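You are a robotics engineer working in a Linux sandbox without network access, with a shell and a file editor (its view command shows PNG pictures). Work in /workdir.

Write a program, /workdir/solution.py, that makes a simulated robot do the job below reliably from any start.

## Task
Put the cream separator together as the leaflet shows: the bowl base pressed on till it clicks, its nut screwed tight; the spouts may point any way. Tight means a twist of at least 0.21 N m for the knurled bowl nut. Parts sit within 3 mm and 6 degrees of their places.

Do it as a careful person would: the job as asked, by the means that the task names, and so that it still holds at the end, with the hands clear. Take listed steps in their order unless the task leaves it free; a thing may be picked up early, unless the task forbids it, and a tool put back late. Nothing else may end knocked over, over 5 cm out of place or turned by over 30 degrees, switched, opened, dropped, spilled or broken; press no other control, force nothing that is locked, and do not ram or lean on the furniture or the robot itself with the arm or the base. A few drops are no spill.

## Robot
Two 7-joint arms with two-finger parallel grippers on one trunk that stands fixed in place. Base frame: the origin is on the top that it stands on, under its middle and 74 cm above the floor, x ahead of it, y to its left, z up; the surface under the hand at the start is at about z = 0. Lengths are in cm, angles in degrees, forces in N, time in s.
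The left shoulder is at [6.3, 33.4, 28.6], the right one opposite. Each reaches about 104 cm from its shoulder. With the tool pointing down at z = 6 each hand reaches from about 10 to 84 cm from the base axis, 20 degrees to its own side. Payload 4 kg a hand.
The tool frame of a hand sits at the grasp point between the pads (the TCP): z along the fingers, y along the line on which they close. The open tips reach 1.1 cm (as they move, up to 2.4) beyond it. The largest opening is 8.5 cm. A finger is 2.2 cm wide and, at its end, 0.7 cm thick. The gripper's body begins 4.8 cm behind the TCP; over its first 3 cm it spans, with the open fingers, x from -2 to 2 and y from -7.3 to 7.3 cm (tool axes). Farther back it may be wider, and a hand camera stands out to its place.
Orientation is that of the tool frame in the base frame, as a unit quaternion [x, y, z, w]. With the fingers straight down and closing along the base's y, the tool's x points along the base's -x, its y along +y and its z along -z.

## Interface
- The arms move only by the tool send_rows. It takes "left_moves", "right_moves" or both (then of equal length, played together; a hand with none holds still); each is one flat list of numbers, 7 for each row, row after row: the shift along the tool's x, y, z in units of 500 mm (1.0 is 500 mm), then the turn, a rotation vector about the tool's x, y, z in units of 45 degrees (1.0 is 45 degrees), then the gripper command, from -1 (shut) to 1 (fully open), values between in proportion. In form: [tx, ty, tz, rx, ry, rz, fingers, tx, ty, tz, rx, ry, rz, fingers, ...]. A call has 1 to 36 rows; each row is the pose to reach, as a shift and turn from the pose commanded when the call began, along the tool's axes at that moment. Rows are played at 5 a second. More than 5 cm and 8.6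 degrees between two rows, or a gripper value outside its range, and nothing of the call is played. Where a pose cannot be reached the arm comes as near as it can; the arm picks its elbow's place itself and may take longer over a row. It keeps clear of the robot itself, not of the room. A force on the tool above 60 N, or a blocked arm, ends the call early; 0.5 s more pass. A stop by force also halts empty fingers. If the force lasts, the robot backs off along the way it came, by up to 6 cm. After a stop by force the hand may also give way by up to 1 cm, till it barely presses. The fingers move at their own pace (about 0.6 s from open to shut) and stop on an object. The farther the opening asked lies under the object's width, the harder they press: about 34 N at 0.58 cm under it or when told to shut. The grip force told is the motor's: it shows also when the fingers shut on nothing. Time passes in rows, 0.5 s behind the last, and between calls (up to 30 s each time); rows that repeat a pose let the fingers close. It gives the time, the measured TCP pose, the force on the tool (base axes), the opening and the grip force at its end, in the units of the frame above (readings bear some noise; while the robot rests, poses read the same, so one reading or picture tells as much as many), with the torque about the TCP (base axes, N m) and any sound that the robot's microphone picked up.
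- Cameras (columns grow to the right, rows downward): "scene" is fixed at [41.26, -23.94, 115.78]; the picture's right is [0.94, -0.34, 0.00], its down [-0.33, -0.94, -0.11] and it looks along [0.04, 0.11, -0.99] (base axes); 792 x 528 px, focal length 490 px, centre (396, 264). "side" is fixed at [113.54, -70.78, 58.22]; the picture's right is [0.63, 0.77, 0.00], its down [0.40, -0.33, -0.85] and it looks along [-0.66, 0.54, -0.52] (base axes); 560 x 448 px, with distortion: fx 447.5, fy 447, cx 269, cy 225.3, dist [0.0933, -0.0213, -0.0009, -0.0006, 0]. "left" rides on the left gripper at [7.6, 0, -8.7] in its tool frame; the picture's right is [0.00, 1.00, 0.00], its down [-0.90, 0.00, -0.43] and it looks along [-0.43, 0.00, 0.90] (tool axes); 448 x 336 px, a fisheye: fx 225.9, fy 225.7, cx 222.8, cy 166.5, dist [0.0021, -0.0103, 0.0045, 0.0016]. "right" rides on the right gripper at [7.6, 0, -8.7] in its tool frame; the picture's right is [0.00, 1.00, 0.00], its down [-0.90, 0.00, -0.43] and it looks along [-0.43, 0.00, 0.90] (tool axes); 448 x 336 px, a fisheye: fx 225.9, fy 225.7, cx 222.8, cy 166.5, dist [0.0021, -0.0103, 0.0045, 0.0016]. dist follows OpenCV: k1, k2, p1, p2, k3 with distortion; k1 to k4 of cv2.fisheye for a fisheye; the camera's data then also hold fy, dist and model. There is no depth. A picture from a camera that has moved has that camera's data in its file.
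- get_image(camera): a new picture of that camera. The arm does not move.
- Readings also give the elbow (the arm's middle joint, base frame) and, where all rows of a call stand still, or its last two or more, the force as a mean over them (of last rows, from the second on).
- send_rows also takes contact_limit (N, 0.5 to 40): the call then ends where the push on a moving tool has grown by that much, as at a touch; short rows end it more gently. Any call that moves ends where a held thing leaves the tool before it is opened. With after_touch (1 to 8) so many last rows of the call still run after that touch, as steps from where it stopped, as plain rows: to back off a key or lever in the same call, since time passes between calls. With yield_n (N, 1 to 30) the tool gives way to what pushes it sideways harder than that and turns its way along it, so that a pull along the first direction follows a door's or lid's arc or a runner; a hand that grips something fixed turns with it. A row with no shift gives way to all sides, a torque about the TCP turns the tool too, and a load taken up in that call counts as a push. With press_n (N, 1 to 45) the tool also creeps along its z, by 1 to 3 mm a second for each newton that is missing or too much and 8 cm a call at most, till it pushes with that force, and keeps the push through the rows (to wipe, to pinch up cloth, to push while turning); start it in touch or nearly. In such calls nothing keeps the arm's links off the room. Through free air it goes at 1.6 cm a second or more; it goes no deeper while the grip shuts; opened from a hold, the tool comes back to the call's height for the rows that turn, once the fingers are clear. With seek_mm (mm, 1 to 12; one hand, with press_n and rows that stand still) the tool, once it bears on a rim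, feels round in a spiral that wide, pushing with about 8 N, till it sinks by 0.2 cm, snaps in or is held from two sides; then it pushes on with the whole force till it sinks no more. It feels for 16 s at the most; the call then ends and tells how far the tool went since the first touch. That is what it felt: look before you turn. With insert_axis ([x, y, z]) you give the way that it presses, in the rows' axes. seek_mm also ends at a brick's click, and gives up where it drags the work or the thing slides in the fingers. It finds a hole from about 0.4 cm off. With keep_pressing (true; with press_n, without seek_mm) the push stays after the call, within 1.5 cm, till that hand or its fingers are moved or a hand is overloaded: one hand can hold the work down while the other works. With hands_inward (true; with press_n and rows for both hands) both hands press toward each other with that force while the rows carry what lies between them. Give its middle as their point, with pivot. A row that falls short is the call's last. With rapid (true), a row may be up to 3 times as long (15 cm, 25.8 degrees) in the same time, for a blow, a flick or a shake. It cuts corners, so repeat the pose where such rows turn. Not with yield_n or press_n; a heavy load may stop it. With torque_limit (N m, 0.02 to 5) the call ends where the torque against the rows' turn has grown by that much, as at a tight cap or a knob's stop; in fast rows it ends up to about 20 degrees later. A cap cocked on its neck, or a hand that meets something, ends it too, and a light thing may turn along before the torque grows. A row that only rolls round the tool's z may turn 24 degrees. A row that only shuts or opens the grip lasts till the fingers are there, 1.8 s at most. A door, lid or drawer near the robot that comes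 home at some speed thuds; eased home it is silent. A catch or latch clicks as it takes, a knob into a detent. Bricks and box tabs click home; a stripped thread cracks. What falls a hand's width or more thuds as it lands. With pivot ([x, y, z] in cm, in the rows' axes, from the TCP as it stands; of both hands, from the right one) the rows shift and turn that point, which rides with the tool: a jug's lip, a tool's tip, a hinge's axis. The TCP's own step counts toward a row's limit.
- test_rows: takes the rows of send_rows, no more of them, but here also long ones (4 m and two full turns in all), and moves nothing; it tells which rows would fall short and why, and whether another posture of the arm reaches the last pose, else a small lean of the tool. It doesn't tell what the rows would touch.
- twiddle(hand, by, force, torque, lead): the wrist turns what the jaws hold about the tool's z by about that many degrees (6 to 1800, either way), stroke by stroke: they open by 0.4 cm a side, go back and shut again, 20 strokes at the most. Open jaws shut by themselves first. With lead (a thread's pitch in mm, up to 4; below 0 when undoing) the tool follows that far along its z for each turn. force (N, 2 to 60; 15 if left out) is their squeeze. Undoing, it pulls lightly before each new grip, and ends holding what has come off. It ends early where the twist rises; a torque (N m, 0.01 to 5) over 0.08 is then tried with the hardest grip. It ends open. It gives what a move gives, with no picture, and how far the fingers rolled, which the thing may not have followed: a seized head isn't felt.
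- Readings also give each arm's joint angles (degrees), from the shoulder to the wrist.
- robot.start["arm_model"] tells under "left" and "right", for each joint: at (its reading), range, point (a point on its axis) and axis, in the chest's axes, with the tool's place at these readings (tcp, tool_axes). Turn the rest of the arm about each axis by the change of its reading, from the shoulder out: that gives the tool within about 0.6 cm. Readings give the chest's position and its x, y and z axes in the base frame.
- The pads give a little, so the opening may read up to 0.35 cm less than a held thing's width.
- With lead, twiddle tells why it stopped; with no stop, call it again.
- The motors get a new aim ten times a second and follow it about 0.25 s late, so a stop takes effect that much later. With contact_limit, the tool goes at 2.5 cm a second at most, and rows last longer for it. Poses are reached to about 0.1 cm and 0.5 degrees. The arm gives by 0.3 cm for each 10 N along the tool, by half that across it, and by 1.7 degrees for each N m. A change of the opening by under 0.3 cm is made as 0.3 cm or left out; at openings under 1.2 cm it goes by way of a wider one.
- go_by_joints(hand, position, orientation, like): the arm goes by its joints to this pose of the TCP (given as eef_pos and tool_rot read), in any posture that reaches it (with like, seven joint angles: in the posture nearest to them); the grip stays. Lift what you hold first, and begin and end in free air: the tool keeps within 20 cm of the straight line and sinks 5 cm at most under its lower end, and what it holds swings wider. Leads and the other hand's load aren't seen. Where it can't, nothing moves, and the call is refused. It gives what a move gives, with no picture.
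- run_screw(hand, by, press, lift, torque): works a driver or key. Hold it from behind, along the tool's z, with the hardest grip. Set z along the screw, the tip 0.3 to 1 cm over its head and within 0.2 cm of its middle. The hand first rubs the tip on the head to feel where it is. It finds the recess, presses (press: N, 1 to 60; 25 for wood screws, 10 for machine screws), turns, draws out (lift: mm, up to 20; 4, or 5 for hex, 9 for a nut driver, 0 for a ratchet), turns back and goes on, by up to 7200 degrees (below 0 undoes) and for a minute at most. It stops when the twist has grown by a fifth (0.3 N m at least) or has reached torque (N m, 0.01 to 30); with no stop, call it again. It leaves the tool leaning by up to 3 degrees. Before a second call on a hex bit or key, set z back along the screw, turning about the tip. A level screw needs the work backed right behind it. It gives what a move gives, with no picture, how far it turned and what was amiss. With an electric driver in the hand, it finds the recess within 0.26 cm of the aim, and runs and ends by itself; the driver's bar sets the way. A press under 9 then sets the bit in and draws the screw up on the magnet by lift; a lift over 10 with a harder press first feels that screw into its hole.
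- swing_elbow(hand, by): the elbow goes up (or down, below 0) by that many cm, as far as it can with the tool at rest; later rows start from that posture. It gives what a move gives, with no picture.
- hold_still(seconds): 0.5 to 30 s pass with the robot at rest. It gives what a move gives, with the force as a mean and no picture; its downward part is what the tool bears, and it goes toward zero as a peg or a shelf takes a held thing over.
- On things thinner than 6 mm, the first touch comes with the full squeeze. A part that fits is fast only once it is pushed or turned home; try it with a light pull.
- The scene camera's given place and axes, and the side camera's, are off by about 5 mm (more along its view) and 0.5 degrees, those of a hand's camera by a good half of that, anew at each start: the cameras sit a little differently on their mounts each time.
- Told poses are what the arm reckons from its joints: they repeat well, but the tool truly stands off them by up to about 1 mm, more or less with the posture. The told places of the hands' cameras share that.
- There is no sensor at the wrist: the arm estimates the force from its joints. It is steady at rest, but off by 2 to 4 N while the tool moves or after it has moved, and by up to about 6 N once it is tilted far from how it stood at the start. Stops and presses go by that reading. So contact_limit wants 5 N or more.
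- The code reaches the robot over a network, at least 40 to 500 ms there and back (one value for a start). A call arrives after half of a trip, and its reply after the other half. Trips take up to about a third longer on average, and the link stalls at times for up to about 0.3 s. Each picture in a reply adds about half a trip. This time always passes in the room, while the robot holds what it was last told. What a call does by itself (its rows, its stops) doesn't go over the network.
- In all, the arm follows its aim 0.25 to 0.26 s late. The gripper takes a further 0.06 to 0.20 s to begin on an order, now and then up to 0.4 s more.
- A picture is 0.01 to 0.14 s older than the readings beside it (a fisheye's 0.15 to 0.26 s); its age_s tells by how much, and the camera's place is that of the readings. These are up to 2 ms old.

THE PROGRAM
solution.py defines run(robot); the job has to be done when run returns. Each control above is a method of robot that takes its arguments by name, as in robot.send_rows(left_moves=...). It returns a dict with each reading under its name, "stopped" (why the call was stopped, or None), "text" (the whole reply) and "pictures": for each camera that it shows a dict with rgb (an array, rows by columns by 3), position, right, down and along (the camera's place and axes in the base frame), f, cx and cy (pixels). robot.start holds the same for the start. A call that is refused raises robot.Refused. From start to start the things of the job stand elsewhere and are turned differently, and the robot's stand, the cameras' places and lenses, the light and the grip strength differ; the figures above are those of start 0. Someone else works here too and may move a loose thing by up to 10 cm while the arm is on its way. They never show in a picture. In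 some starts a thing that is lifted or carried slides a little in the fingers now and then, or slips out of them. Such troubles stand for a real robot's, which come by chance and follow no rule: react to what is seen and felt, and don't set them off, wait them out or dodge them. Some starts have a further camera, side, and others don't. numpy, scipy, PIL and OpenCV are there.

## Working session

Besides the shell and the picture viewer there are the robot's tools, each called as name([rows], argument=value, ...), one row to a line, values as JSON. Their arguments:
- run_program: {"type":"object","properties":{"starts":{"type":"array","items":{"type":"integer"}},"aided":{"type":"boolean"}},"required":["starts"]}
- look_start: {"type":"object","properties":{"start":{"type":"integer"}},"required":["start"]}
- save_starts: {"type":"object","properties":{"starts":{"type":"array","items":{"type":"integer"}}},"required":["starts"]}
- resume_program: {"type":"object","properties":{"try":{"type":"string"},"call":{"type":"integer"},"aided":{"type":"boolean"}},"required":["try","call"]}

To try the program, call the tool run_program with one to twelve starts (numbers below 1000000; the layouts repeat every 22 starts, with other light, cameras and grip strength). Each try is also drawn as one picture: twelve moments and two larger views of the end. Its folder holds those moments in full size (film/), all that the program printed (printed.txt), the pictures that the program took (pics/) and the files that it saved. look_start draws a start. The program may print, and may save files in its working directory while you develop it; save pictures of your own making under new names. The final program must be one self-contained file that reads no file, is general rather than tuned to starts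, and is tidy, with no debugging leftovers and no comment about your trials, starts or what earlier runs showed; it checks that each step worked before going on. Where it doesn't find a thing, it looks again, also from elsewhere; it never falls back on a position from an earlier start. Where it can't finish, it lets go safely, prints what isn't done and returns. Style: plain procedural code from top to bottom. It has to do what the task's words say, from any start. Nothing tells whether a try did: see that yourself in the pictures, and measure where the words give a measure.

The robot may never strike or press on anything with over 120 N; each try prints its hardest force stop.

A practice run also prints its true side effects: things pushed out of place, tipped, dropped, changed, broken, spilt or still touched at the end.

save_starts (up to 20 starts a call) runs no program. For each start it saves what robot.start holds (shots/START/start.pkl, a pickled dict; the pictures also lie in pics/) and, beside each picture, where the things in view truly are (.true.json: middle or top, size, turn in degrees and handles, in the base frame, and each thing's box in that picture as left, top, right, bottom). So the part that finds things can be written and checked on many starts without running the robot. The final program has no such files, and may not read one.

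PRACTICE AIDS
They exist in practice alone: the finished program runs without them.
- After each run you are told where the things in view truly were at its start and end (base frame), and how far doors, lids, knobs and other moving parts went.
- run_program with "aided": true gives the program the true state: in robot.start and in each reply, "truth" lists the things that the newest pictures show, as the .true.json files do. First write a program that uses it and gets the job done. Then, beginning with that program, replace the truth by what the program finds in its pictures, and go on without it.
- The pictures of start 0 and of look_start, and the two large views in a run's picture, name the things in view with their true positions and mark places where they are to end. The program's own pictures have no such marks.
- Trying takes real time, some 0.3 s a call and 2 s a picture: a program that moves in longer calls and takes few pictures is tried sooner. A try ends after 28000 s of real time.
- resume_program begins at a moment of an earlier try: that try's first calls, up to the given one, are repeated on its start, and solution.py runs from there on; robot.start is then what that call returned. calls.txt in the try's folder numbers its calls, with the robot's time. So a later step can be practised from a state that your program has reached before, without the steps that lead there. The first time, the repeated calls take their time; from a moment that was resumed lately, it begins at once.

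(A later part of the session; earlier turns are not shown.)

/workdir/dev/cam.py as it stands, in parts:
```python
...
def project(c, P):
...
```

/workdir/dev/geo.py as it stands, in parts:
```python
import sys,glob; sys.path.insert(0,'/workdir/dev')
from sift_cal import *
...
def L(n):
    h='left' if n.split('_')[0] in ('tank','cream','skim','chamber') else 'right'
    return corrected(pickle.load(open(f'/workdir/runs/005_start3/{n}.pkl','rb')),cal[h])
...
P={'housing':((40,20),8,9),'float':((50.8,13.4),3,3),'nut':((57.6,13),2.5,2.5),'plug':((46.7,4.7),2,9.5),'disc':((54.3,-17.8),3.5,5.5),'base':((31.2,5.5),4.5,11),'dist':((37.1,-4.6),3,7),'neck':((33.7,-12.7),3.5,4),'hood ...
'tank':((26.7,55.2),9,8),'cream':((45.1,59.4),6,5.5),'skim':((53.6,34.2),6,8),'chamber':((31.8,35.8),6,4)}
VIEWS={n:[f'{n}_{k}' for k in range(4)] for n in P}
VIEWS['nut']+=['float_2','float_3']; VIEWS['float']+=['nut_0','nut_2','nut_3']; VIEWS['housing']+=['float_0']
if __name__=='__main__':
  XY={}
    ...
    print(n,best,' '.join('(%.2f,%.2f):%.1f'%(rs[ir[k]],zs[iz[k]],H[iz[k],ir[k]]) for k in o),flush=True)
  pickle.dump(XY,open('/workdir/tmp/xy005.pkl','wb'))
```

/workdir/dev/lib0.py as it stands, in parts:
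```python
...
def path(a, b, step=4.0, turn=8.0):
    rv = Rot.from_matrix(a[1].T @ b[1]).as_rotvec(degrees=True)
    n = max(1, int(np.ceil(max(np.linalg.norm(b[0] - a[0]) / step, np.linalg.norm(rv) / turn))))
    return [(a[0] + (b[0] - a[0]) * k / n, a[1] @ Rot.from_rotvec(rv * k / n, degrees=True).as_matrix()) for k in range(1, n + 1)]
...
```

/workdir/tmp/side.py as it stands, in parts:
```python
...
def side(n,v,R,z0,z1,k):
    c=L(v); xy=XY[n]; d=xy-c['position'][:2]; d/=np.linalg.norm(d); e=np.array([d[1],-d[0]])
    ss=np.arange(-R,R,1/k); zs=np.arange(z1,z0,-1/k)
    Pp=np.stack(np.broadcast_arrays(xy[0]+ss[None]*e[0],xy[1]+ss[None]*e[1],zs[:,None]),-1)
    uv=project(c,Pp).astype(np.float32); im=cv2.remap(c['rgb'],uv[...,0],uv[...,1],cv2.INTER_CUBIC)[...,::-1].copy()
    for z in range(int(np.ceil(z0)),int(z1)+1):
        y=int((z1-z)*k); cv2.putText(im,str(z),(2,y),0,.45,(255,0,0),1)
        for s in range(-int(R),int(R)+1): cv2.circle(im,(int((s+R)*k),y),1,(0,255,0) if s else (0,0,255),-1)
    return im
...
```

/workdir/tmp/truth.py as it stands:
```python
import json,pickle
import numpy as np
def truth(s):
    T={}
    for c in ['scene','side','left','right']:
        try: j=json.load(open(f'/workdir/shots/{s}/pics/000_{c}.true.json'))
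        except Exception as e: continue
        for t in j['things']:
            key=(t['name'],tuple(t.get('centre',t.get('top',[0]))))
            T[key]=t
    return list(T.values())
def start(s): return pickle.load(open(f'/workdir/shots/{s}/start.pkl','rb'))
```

View /workdir/tmp/c.png

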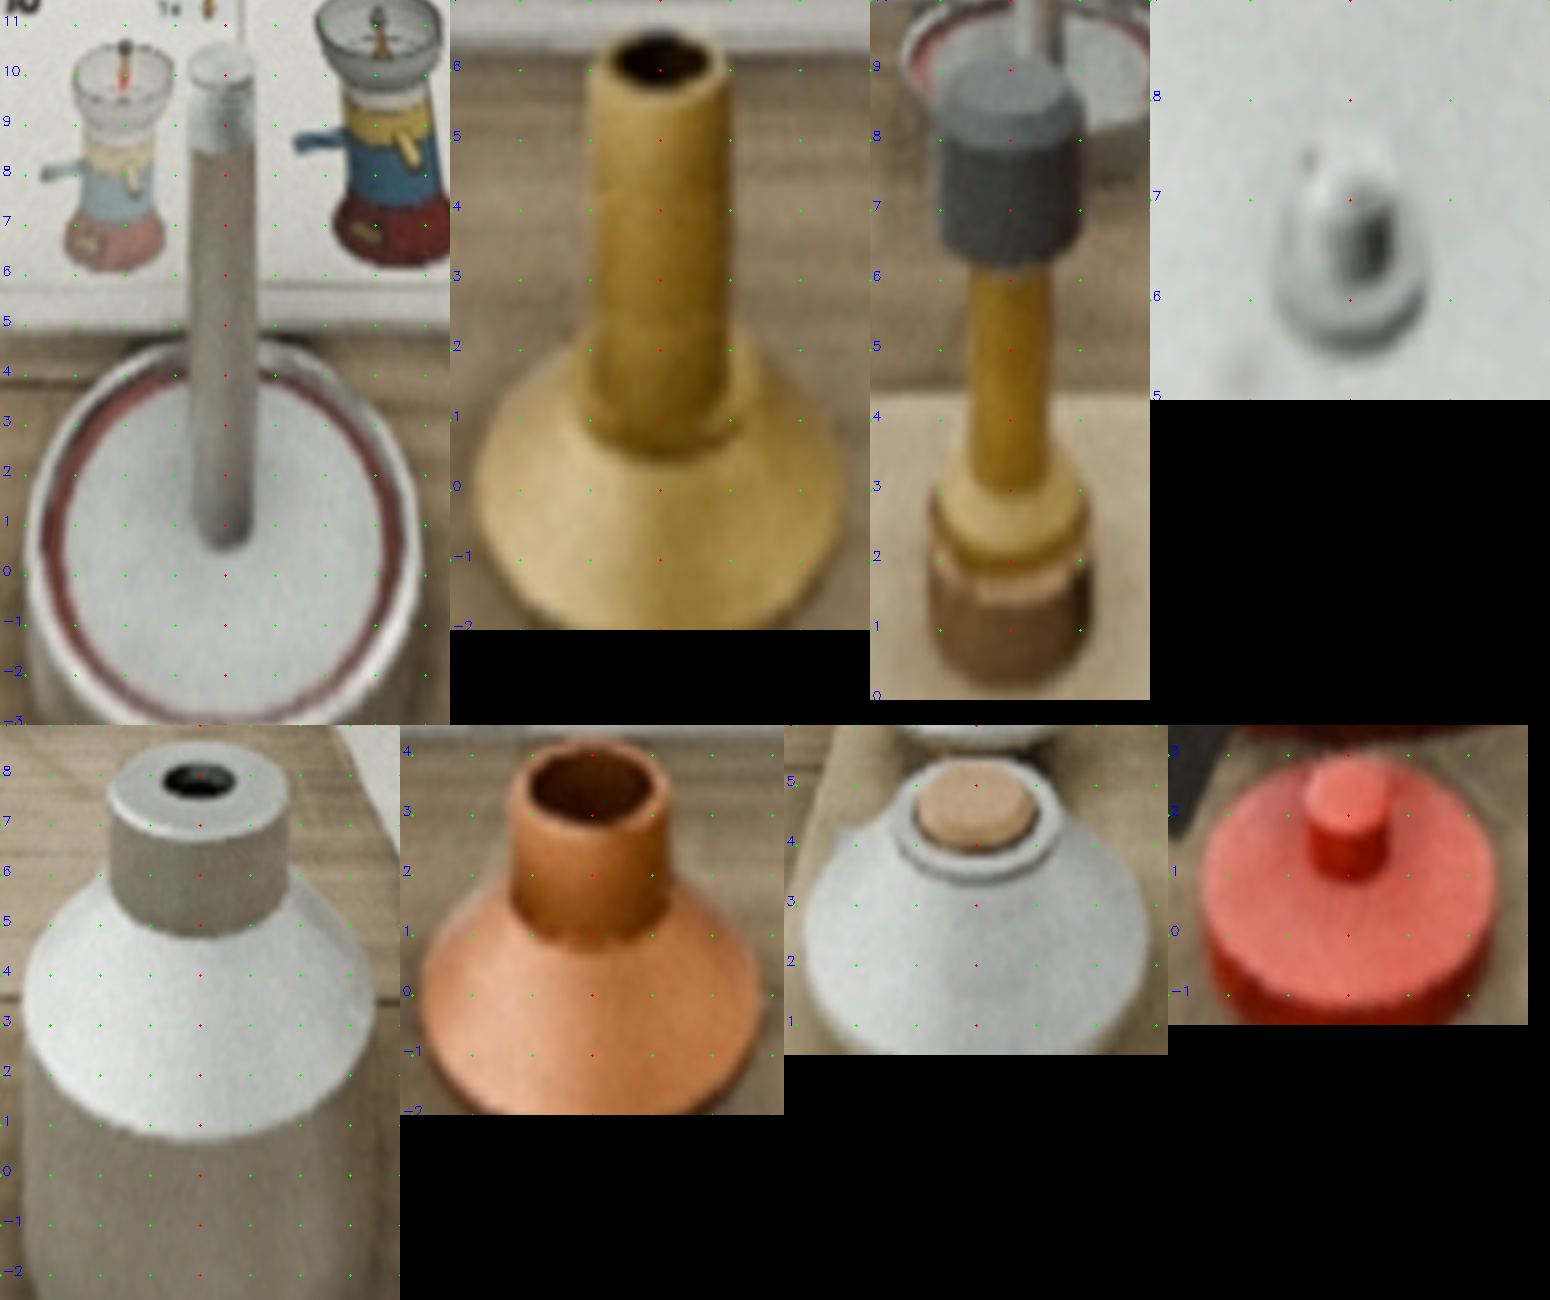

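```bash
cd /workdir; cat > dev/fit0.py <<'E'
import sys; sys.path.insert(0,'/workdir/dev')
from geo import *
# outline: closed cross-section; rings: visible creases
G={
'housing':dict(o=[(0,0),(7.7,0),(7.7,.5),(6.7,.5),(5.55,5.6),(5.1,5.6),(5.1,6.0),(.8,6.0),(.8,6.3),(.4,6.3),(.4,7.2),(0,7.2)],r=[(7.7,.5),(5.55,5.6),(5.1,6.0),(5.1,5.6),(.8,6.3),(.8,6.0),(6.7,.5),(7.7,0)]),
'base':dict(o=[(0,0),(3.8,0),(3.8,1.6),(3.5,1.6),(3.5,1.25),(.6,1.25),(.6,10.1),(0,10.2)],r=[(3.8,0),(3.8,1.6),(3.5,1.6),(3.5,1.25),(3.1,1.25),(.6,1.25),(.6,10.05),(.6,8.9)]),
'dist':dict(o=[(.68,1.4),(2.4,0),(2.6,0.),(2.6,.25),(1.15,1.45),(.95,1.45),(.95,6.0),(.68,6.0)],r=[(2.6,.25),(1.15,1.45),(.95,1.45),(.95,6.0),(.68,6.0)]),
'disc':dict(o=[(1.05,4.3),(2.6,2.6),(2.8,2.6),(2.8,2.9),(1.35,4.3),(1.35,4.5),(1.05,4.5)],r=[(2.8,2.9),(1.35,4.5),(1.05,4.5),(1.35,4.3)]),
'neck':dict(o=[(1.03,1.5),(2.6,0),(2.8,0),(2.8,.3),(1.28,1.7),(1.28,3.4),(1.03,3.4)],r=[(2.8,.3),(1.28,1.7),(1.28,3.4),(1.03,3.4)]),
'hood':dict(o=[(.7,7.3),(1.5,7.3),(1.5,5.7),(3.1,4.1),(3.1,0),(3.4,0),(3.4,4.2),(1.8,5.9),(1.8,7.8),(.7,7.8)],r=[(3.4,0),(3.4,4.2),(1.8,5.9),(1.8,7.75),(.7,7.8)]),
'nut':dict(o=[(.67,0),(1.35,0),(1.35,1.2),(.67,1.2)],r=[(1.35,0),(1.35,1.15),(.67,1.2)]),
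'float':dict(o=[(0,0),(2.4,0),(2.4,1.1),(.68,1.3),(.68,2.3),(0,2.3)],r=[(2.4,0),(2.4,1.1),(.68,1.3),(.68,2.3)]),
'plug':dict(o=[(0,1.4),(1.15,1.4),(1.15,2.5),(1.05,2.5),(1.05,2.9),(.57,3.4),(.57,6.9),(1.07,6.9),(1.07,8.4),(.8,8.7),(0,8.7)],r=[(1.07,8.4),(1.07,6.9),(.8,8.7),(1.05,2.9),(.57,3.4),(1.15,1.4),(1.15,2.5)]),
'skim':dict(o=[(5.2,0),(5.5,0),(5.5,7.4),(5.2,7.4),(5.2,4.8),(4.0,5.0),(4.0,4.4),(5.2,4.4)],r=[(5.5,0),(5.5,7.4),(5.2,7.4),(4.0,5.0),(4.0,4.4),(5.2,4.8),(5.2,0)]),
'cream':dict(o=[(2.6,.8),(5.2,.6),(5.2,0),(5.5,0),(5.5,4.8),(5.2,4.8),(5.2,1.0),(2.6,1.05)],r=[(5.5,0.1),(5.5,4.8),(5.2,4.8),(5.2,1.0),(2.6,1.05)]),
'chamber':dict(o=[(.3,0),(5.0,0),(5.0,.5),(5.6,.5),(5.6,3.4),(5.2,3.4),(5.2,.85),(2.9,.85),(2.9,1.5),(2.6,1.5),(2.6,.85),(.3,.85)],r=[(5.6,.5),(5.6,3.4),(5.2,3.4),(5.2,.85),(2.9,1.5),(2.6,1.5),(.32,.85)]),
'tank':dict(o=[(.6,0),(5,0),(5,.5),(7,3),(8.25,7.1),(8.0,7.1),(6.8,3.2),(5,1.0),(1.2,1.0),(1.2,2.1),(.6,2.1)],r=[(8.25,7.1),(8.0,7.1),(5,1.0),(1.2,1.0),(1.2,2.1),(.6,2.1)]),
}
def mask(o):
    m=np.zeros((600,500),np.uint8); cv2.fillPoly(m,[np.round(np.array(o)*50).astype(np.int32)],1)
    m=np.hstack([m[:,::-1],m]); return cv2.erode(m,np.ones((5,5),np.uint8))[:,500:]
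def visible(m,P,eye):
    d=eye-P; d/=np.linalg.norm(d,axis=1,keepdims=True)
    Q=P[:,None]+d[:,None]*np.arange(.12,14,.08)[None,:,None]
    r=np.clip(np.hypot(Q[...,0],Q[...,1])*50+.5,0,499).astype(int); z=np.clip(Q[...,2]*50+.5,0,599).astype(int)
    return ~m[z,r].any(1)
def edges(c,uv,nrm,reach):
    s=np.arange(-reach-.5,reach+.51,.25)
    q=(uv[:,None]+nrm[:,None]*s[None,:,None]).astype(np.float32)
    g=cv2.remap(c['gx'],q[...,0],q[...,1],cv2.INTER_CUBIC)*nrm[:,None,0:1]+cv2.remap(c['gy'],q[...,0],q[...,1],cv2.INTER_CUBIC)*nrm[:,None,1:2]
    g=np.linalg.norm(g,axis=-1)
    pk=(g[:,1:-1]>g[:,:-2])&(g[:,1:-1]>=g[:,2:])
    k=np.argmax(pk*g[:,1:-1]*np.exp(-.5*(s[1:-1]/reach)**2),1)+1; i=np.arange(len(uv))
    a,b,cc=g[i,k-1],g[i,k],g[i,k+1]
    off=s[k]+.125*(a-cc)/np.minimum(a-2*b+cc,-1e-6)
    return off,np.where(pk.any(1),b*b/(b*b+25),0)
def prep2(c):
    f=ni.gaussian_filter(c['rgb'].astype(np.float32),(0.5,0.5,0))
    c['gx']=cv2.Scharr(f,cv2.CV_32F,1,0)/32; c['gy']=cv2.Scharr(f,cv2.CV_32F,0,1)/32
    return c
XY=pickle.load(open('/workdir/tmp/xy005.pkl','rb'))
def ringp(xy,r,z,a): return np.stack(np.broadcast_arrays(xy[0]+r*np.cos(a),xy[1]+r*np.sin(a),z),-1)
if __name__=='__main__':
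  tiles=[]
  for n,g in G.items():
    cs=[prep2(L(v)) for v in VIEWS[n]]; m=mask(g['o']); R0=np.array(g['r'],float); x=np.r_[XY[n],R0.ravel(),np.zeros(2*len(cs))]; K=len(R0)
    S=[]
    for c in cs:
        ii=[];aa=[]
        for k,(r,z) in enumerate(R0):
            a=np.linspace(0,2*np.pi,int(24+r*16),endpoint=False); P=ringp((0,0),r,z,a)
            ok=visible(m,P,c['position']-[*XY[n],0]); uv=project(c,P+[*XY[n],0]); ok&=(uv[:,1]<195)|((abs(uv[:,0]-223)<70)&(uv[:,1]<290))
            ii+=[k]*ok.sum(); aa+=list(a[ok])
        S.append((np.array(ii),np.array(aa)))
    def proj(x,j,da=0):
        R=x[2:2+2*K].reshape(-1,2); i,a=S[j]; return project(cs[j],ringp(x[:2],R[i,0],R[i,1],a+da))+x[2+2*K+2*j:4+2*K+2*j]
    for reach in (2,1.5,1.5,1.25):
        M=[]
        for j,c in enumerate(cs):
            uv=proj(x,j); t=proj(x,j,.01)-uv; t/=np.linalg.norm(t,axis=1,keepdims=True); nr=np.c_[t[:,1],-t[:,0]]
            off,w=edges(c,uv,nr,reach); M.append((uv+nr*off[:,None],nr,np.sqrt(w)))
        r=least_squares(lambda x:np.concatenate([np.sum((proj(x,j)-q)*nr,1)*w for j,(q,nr,w) in enumerate(M)]+[(x[2:2+2*K]-R0.ravel())*3,x[2+2*K:]*1.5]),x,loss='soft_l1',f_scale=.3); x=r.x
    W=np.concatenate([w**2 for _,_,w in M]); I=np.concatenate([s[0] for s in S])
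    print(n,x[:2],'res %.2f'%np.median(abs(r.fun)),' '.join('(%.2f,%.2f)w%.1f'%(*x[2+2*k:4+2*k],W[I==k].mean() if (I==k).any() else 0) for k in range(K)),'\n    shifts',x[2+2*K:].round(1))
    j=2; uv=proj(x,j); lo=uv.min(0)-5; hi=uv.max(0)+5; k=380/max(hi-lo); A=np.array([[k,0,-lo[0]*k],[0,k,-lo[1]*k]])
    im=cv2.warpAffine(cs[j]['rgb'][...,::-1].copy(),A,(380,380),flags=cv2.INTER_CUBIC)
    for p in (uv-lo)*k: cv2.circle(im,(int(round(p[0])),int(round(p[1]))),1,(0,255,0),-1)
    tiles.append(im[::-1,::-1])
  tiles+=[tiles[0]*0]*3
  cv2.imwrite('/workdir/tmp/c.png',np.vstack([np.hstack(tiles[i:i+4]) for i in range(0,16,4)]))
E
time python3 dev/fit0.py
```

```text
housing [41.091 19.921] res 0.19 (7.62,0.62)w0.9 (5.60,5.57)w0.8 (5.14,5.95)w1.0 (5.14,5.94)w1.0 (0.81,6.19)w0.9 (0.81,6.18)w1.0 (6.75,0.18)w0.6 (7.64,-0.01)w0.9 
    shifts [-0.4  1.  -0.7  1.2 -0.   1.5 -0.5  0.  -0.4  1.3]
base [32.301  5.484] res 0.12 (3.72,0.09)w0.7 (3.83,1.68)w1.0 (3.53,1.63)w1.0 (3.54,1.59)w1.0 (3.11,1.29)w1.0 (0.57,1.10)w0.9 (0.51,10.08)w0.7 (0.57,8.71)w0.8 
    shifts [-0.  -0.1  0.1 -0.1 -0.1  0.2 -1.1  0.3]
dist [37.162 -4.61 ] res 0.23 (2.58,0.38)w0.9 (1.10,1.20)w0.9 (1.01,1.73)w0.9 (0.92,5.96)w1.0 (0.68,6.12)w1.0 
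    shifts [-0.3 -0.1 -0.  -0.7 -0.2  0.  -0.8 -0.2]
disc [ 54.348 -17.786] res 0.17 (2.81,2.95)w0.9 (1.39,4.61)w0.9 (1.07,4.57)w1.0 (1.41,4.36)w0.9 
    shifts [-0.2  0.2  0.1  0.   0.1  0.6 -0.3  0.1]
neck [ 33.704 -12.651] res 0.18 (2.80,0.40)w0.9 (1.30,1.72)w1.0 (1.22,3.32)w0.9 (1.02,3.50)w1.0 
    shifts [ 0.5 -0.3 -0.1 -0.5 -0.1 -0.  -0.  -0.6]
hood [ 32.201 -25.777] res 0.15 (3.40,0.07)w0.8 (3.41,4.18)w0.9 (1.78,6.00)w1.0 (1.79,7.75)w1.0 (0.72,7.86)w1.0 
    shifts [ 0.5  0.8 -0.   0.1  0.1  1.2 -0.3  0.4]
nut [59.025 13.177] res 0.18 (1.37,0.09)w1.0 (1.32,1.15)w1.0 (0.69,1.26)w1.0 
    shifts [ 0.   0.3  0.1  0.1  0.1  0.4 -0.6 -0.3 -0.1 -0.1 -0.2  0.2]
float [50.864 13.374] res 0.16 (2.38,0.27)w0.9 (2.41,1.15)w1.0 (0.68,1.38)w1.0 (0.68,2.29)w0.9 
    shifts [ 0.   0.  -0.2  0.4 -0.1 -0.1 -0.  -0.1 -0.1  0.2  0.1  0.3 -0.7  0.1]
plug [46.774  4.721] res 0.19 (1.09,8.50)w0.9 (1.04,6.85)w0.9 (0.80,8.80)w0.8 (1.00,3.07)w0.9 (0.58,3.40)w1.0 (1.18,1.37)w1.0 (1.18,2.51)w0.9 
    shifts [-0.1  0.7  0.  -0.3  0.   0.   0.   0.4]
skim [53.478 34.103] res 0.23 (5.60,0.06)w0.9 (5.62,7.39)w0.9 (5.18,7.30)w1.0 (4.00,4.93)w0.8 (4.06,4.35)w0.9 (5.20,4.68)w0.7 (5.23,0.02)w0.6 
    shifts [-0.3 -0.  -0.1  0.2  0.4  0.  -0.1 -0.1]
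cream [45.027 59.255] res 0.20 (5.64,0.55)w0.9 (5.64,4.74)w1.0 (5.18,4.63)w1.0 (5.19,1.05)w0.7 (2.63,1.11)w0.9 
    shifts [-0.3  0.4 -0.7 -0.1  0.1  0.6 -0.  -0. ]
chamber [31.687 35.765] res 0.19 (5.64,0.55)w1.0 (5.64,3.35)w1.0 (5.18,3.22)w0.9 (5.20,0.83)w0.8 (2.94,1.45)w0.9 (2.58,1.42)w0.8 (0.38,0.80)w1.0 
    shifts [-0.1  0.4 -0.2  0.4  0.1  0.5 -0.3  0.4]
tank [26.533 55.19 ] res 0.29 (8.25,6.99)w0.9 (7.89,7.12)w0.8 (5.07,0.74)w0.4 (1.19,0.87)w1.0 (1.21,1.97)w0.9 (0.65,1.97)w1.0 
    shifts [ 0.2  1.  -0.1  0.8 -0.1  1.1 -0.  -0.5]
real	0m3.927s
user	0m7.016s
sys	0m0.116s
```

View /workdir/tmp/c.png

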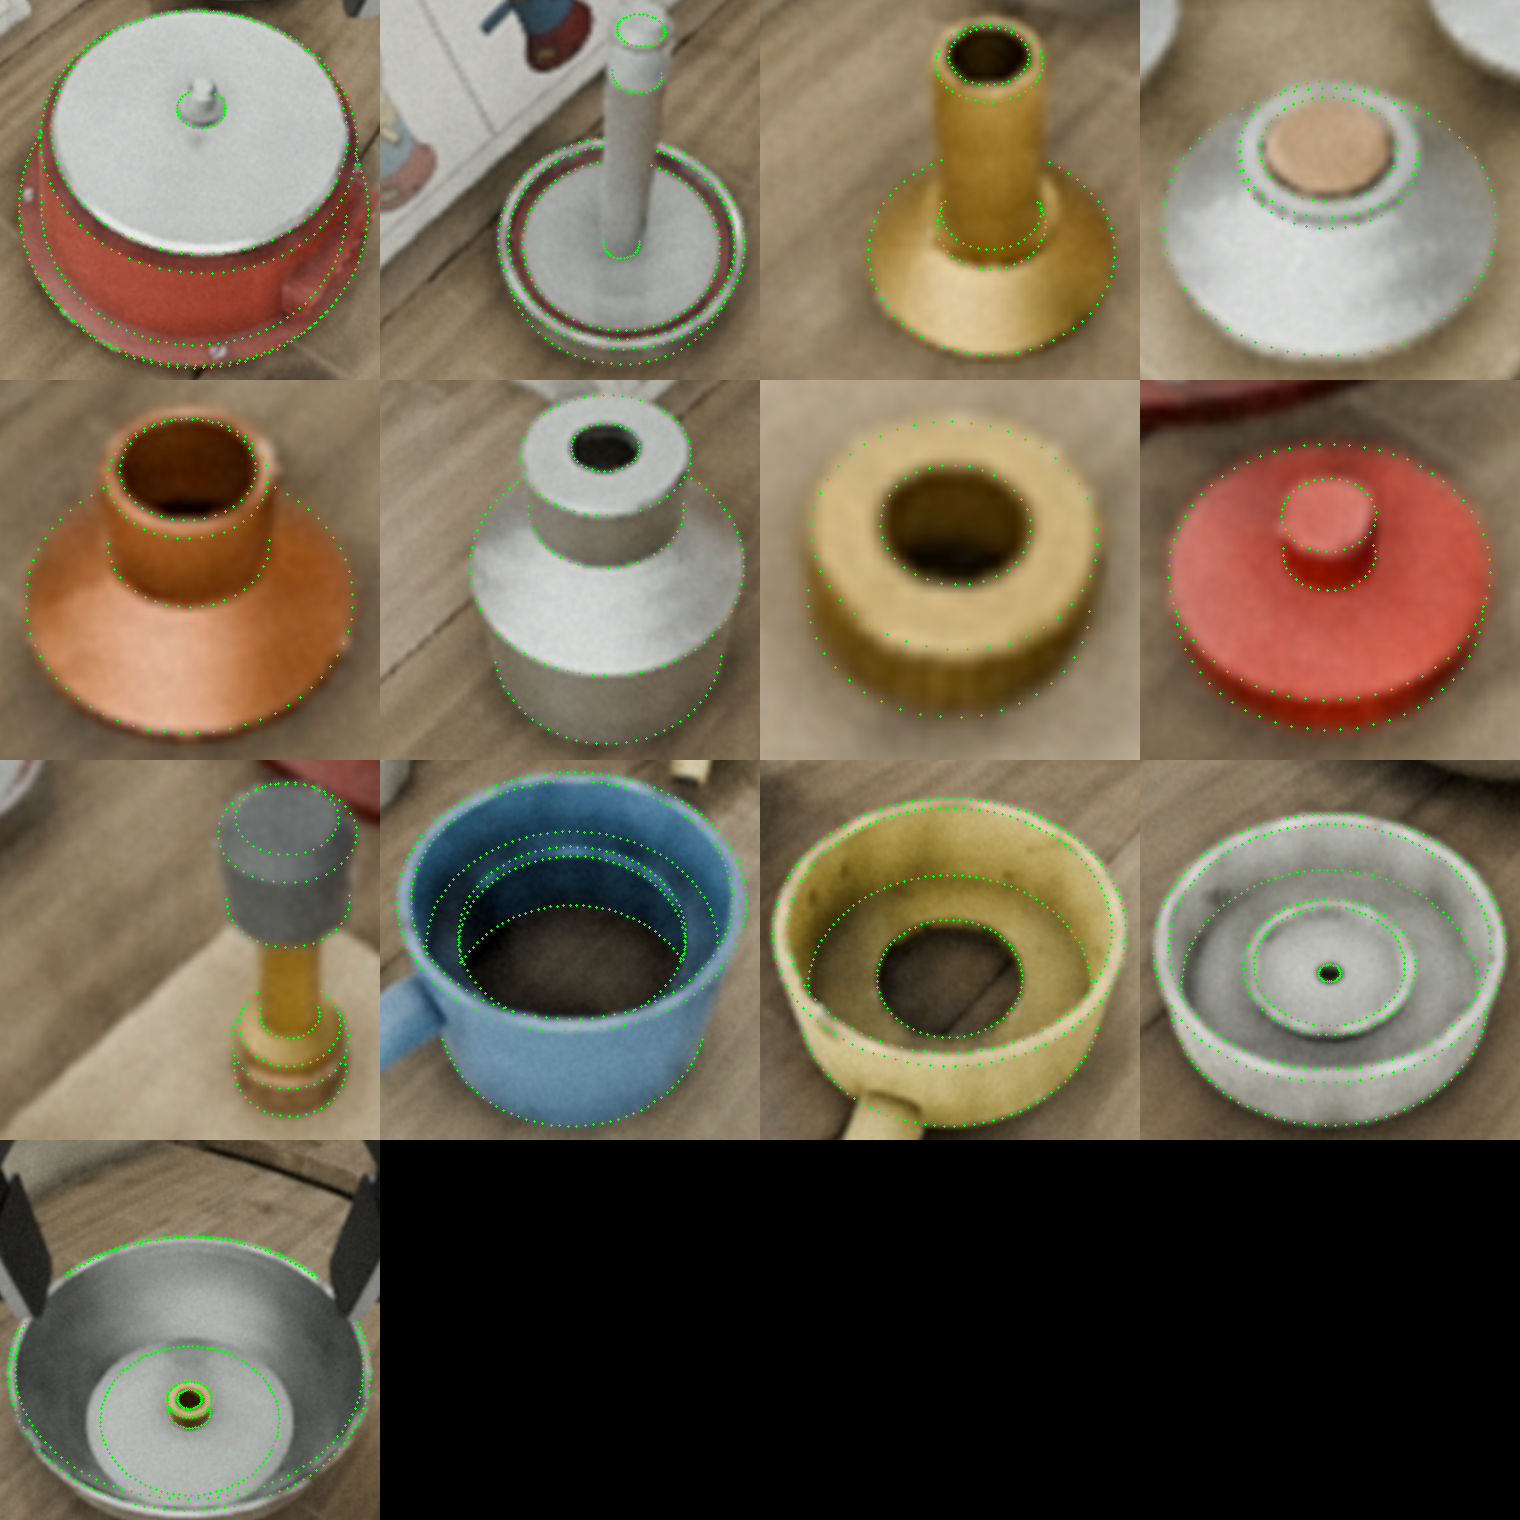

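```bash
cd /workdir; cat > tmp/col.py <<'E'
import sys; sys.path.insert(0,'tmp'); sys.path.insert(0,'dev')
from truth import *; from cam import *
import collections
np.set_printoptions(suppress=True,precision=2,linewidth=200)
def chroma(rgb):
    l=np.log(rgb.astype(np.float32)+8); return np.stack([l[...,0]-l[...,1],l[...,1]-l[...,2],l.mean(-1)],-1)
D=collections.defaultdict(list)
for s in range(40):
    st=start(s); T=truth(s); d={t['name']:t for t in T}
    for cam in ('scene','left','right','side'):
        c=st['pictures'][cam]; ch=chroma(c['rgb'])
        P=np.array(d['tap plug']['centre'][:2]); a=np.radians(d['tap plug']['yaw']); e=np.array([np.cos(a),np.sin(a)]); n=np.array([e[1],-e[0]])
        pts=np.array([[*(P+e*i+n*j),0] for i in range(-35,55,2) for j in range(-20,12,2)])
        uv=project(c,pts); ok=(uv[:,0]>40)&(uv[:,0]<ch.shape[1]-40)&(uv[:,1]>0)&(uv[:,1]<(ch.shape[0] if cam in('scene','side') else 190))
        if ok.sum()<100: continue
        w=np.median(ch[uv[ok,1].astype(int),uv[ok,0].astype(int)],0); D['wood '+cam[:2]].append(w)
        j=json.load(open(f'shots/{s}/pics/000_{cam}.true.json'))
        if cam=='side': continue
        for t in j['things']:
            if 'box' not in t: continue
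            pr={'bowl distributor':(1.8,.9),'bowl disc':(2.1,3.6),'necked disc':(2.1,1),'bowl hood':(2.6,5),'skim milk spout':(5,7),'cream spout':(4,1),'float chamber':(4,.85),'milk float':(1.4,1.2),'milk tank':(3.5,1),'tap plug':(.3,8.7)}[t['name']]
            xy=np.array(t['centre'][:2])
            if 'spout' in t['name']: a2=np.radians(t['yaw']); xy=xy-3.2*np.array([np.cos(a2),np.sin(a2)])
            if cam=='scene': continue
            aa=np.linspace(0,6.28,30); uv=project(c,np.c_[xy[0]+pr[0]*np.cos(aa),xy[1]+pr[0]*np.sin(aa),aa*0+pr[1]])
            if uv.min()<0 or uv[:,0].max()>400 or uv[:,0].min()<48 or uv[:,1].max()>190: continue
            D[t['name']].append(np.median(ch[uv[:,1].astype(int),uv[:,0].astype(int)],0)-w)
for k,v in D.items():
    v=np.array(v); print('%-18s'%k,len(v),np.percentile(v,3,0),np.median(v,0),np.percentile(v,97,0))
# table-frame offsets
E
python3 tmp/col.py; cat > tmp/t.py <<'E'
import sys; sys.path.insert(0,'tmp'); sys.path.insert(0,'dev')
from truth import *; from cam import *
ims=[]
for s in (0,1,3,8,11,20):
    st=start(s)
    ims.append(np.hstack([st['pictures'][h]['rgb'][...,::-1] for h in ('left','right')]))
cv2.imwrite('tmp/c.png',np.vstack([np.hstack(ims[i:i+2]) for i in (0,2,4)]))
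E
python3 tmp/t.py
```

```text
wood sc            40 [0.05 0.07 4.55] [0.11 0.15 4.74] [0.17 0.23 4.99]
wood le            40 [0.05 0.06 4.67] [0.1  0.12 4.93] [0.14 0.2  5.22]
bowl distributor   48 [ 0.05  0.25 -0.45] [ 0.1   0.45 -0.23] [ 0.15  0.65 -0.  ]
bowl disc          215 [-0.14 -0.19  0.15] [-0.11 -0.14  0.26] [-0.07 -0.08  0.43]
necked disc        43 [ 0.23  0.15 -0.6 ] [ 0.37  0.36 -0.32] [ 0.44  0.57 -0.07]
skim milk spout    31 [-0.67 -0.45 -0.64] [-0.44 -0.35 -0.29] [-0.26 -0.24 -0.13]
milk float         73 [ 0.22 -0.11 -0.23] [ 0.48 -0.05 -0.04] [0.76 0.01 0.15]
tap plug           47 [-0.18 -0.22 -0.31] [-0.14 -0.19 -0.18] [-0.08 -0.12  0.1 ]
wood ri            40 [0.05 0.06 4.67] [0.12 0.15 4.87] [0.18 0.21 5.11]
wood si            40 [0.03 0.06 4.57] [0.11 0.14 4.73] [0.17 0.21 5.02]
cream spout        31 [-0.    0.23 -0.2 ] [ 0.02  0.32 -0.07] [0.03 0.38 0.09]
float chamber      23 [-0.12 -0.15  0.1 ] [-0.11 -0.13  0.15] [-0.08 -0.08  0.25]
milk tank          14 [-0.14 -0.18  0.13] [-0.12 -0.15  0.24] [-0.09 -0.09  0.33]
bowl hood          29 [-0.14 -0.18  0.1 ] [-0.12 -0.14  0.2 ] [-0.09 -0.09  0.33]
```

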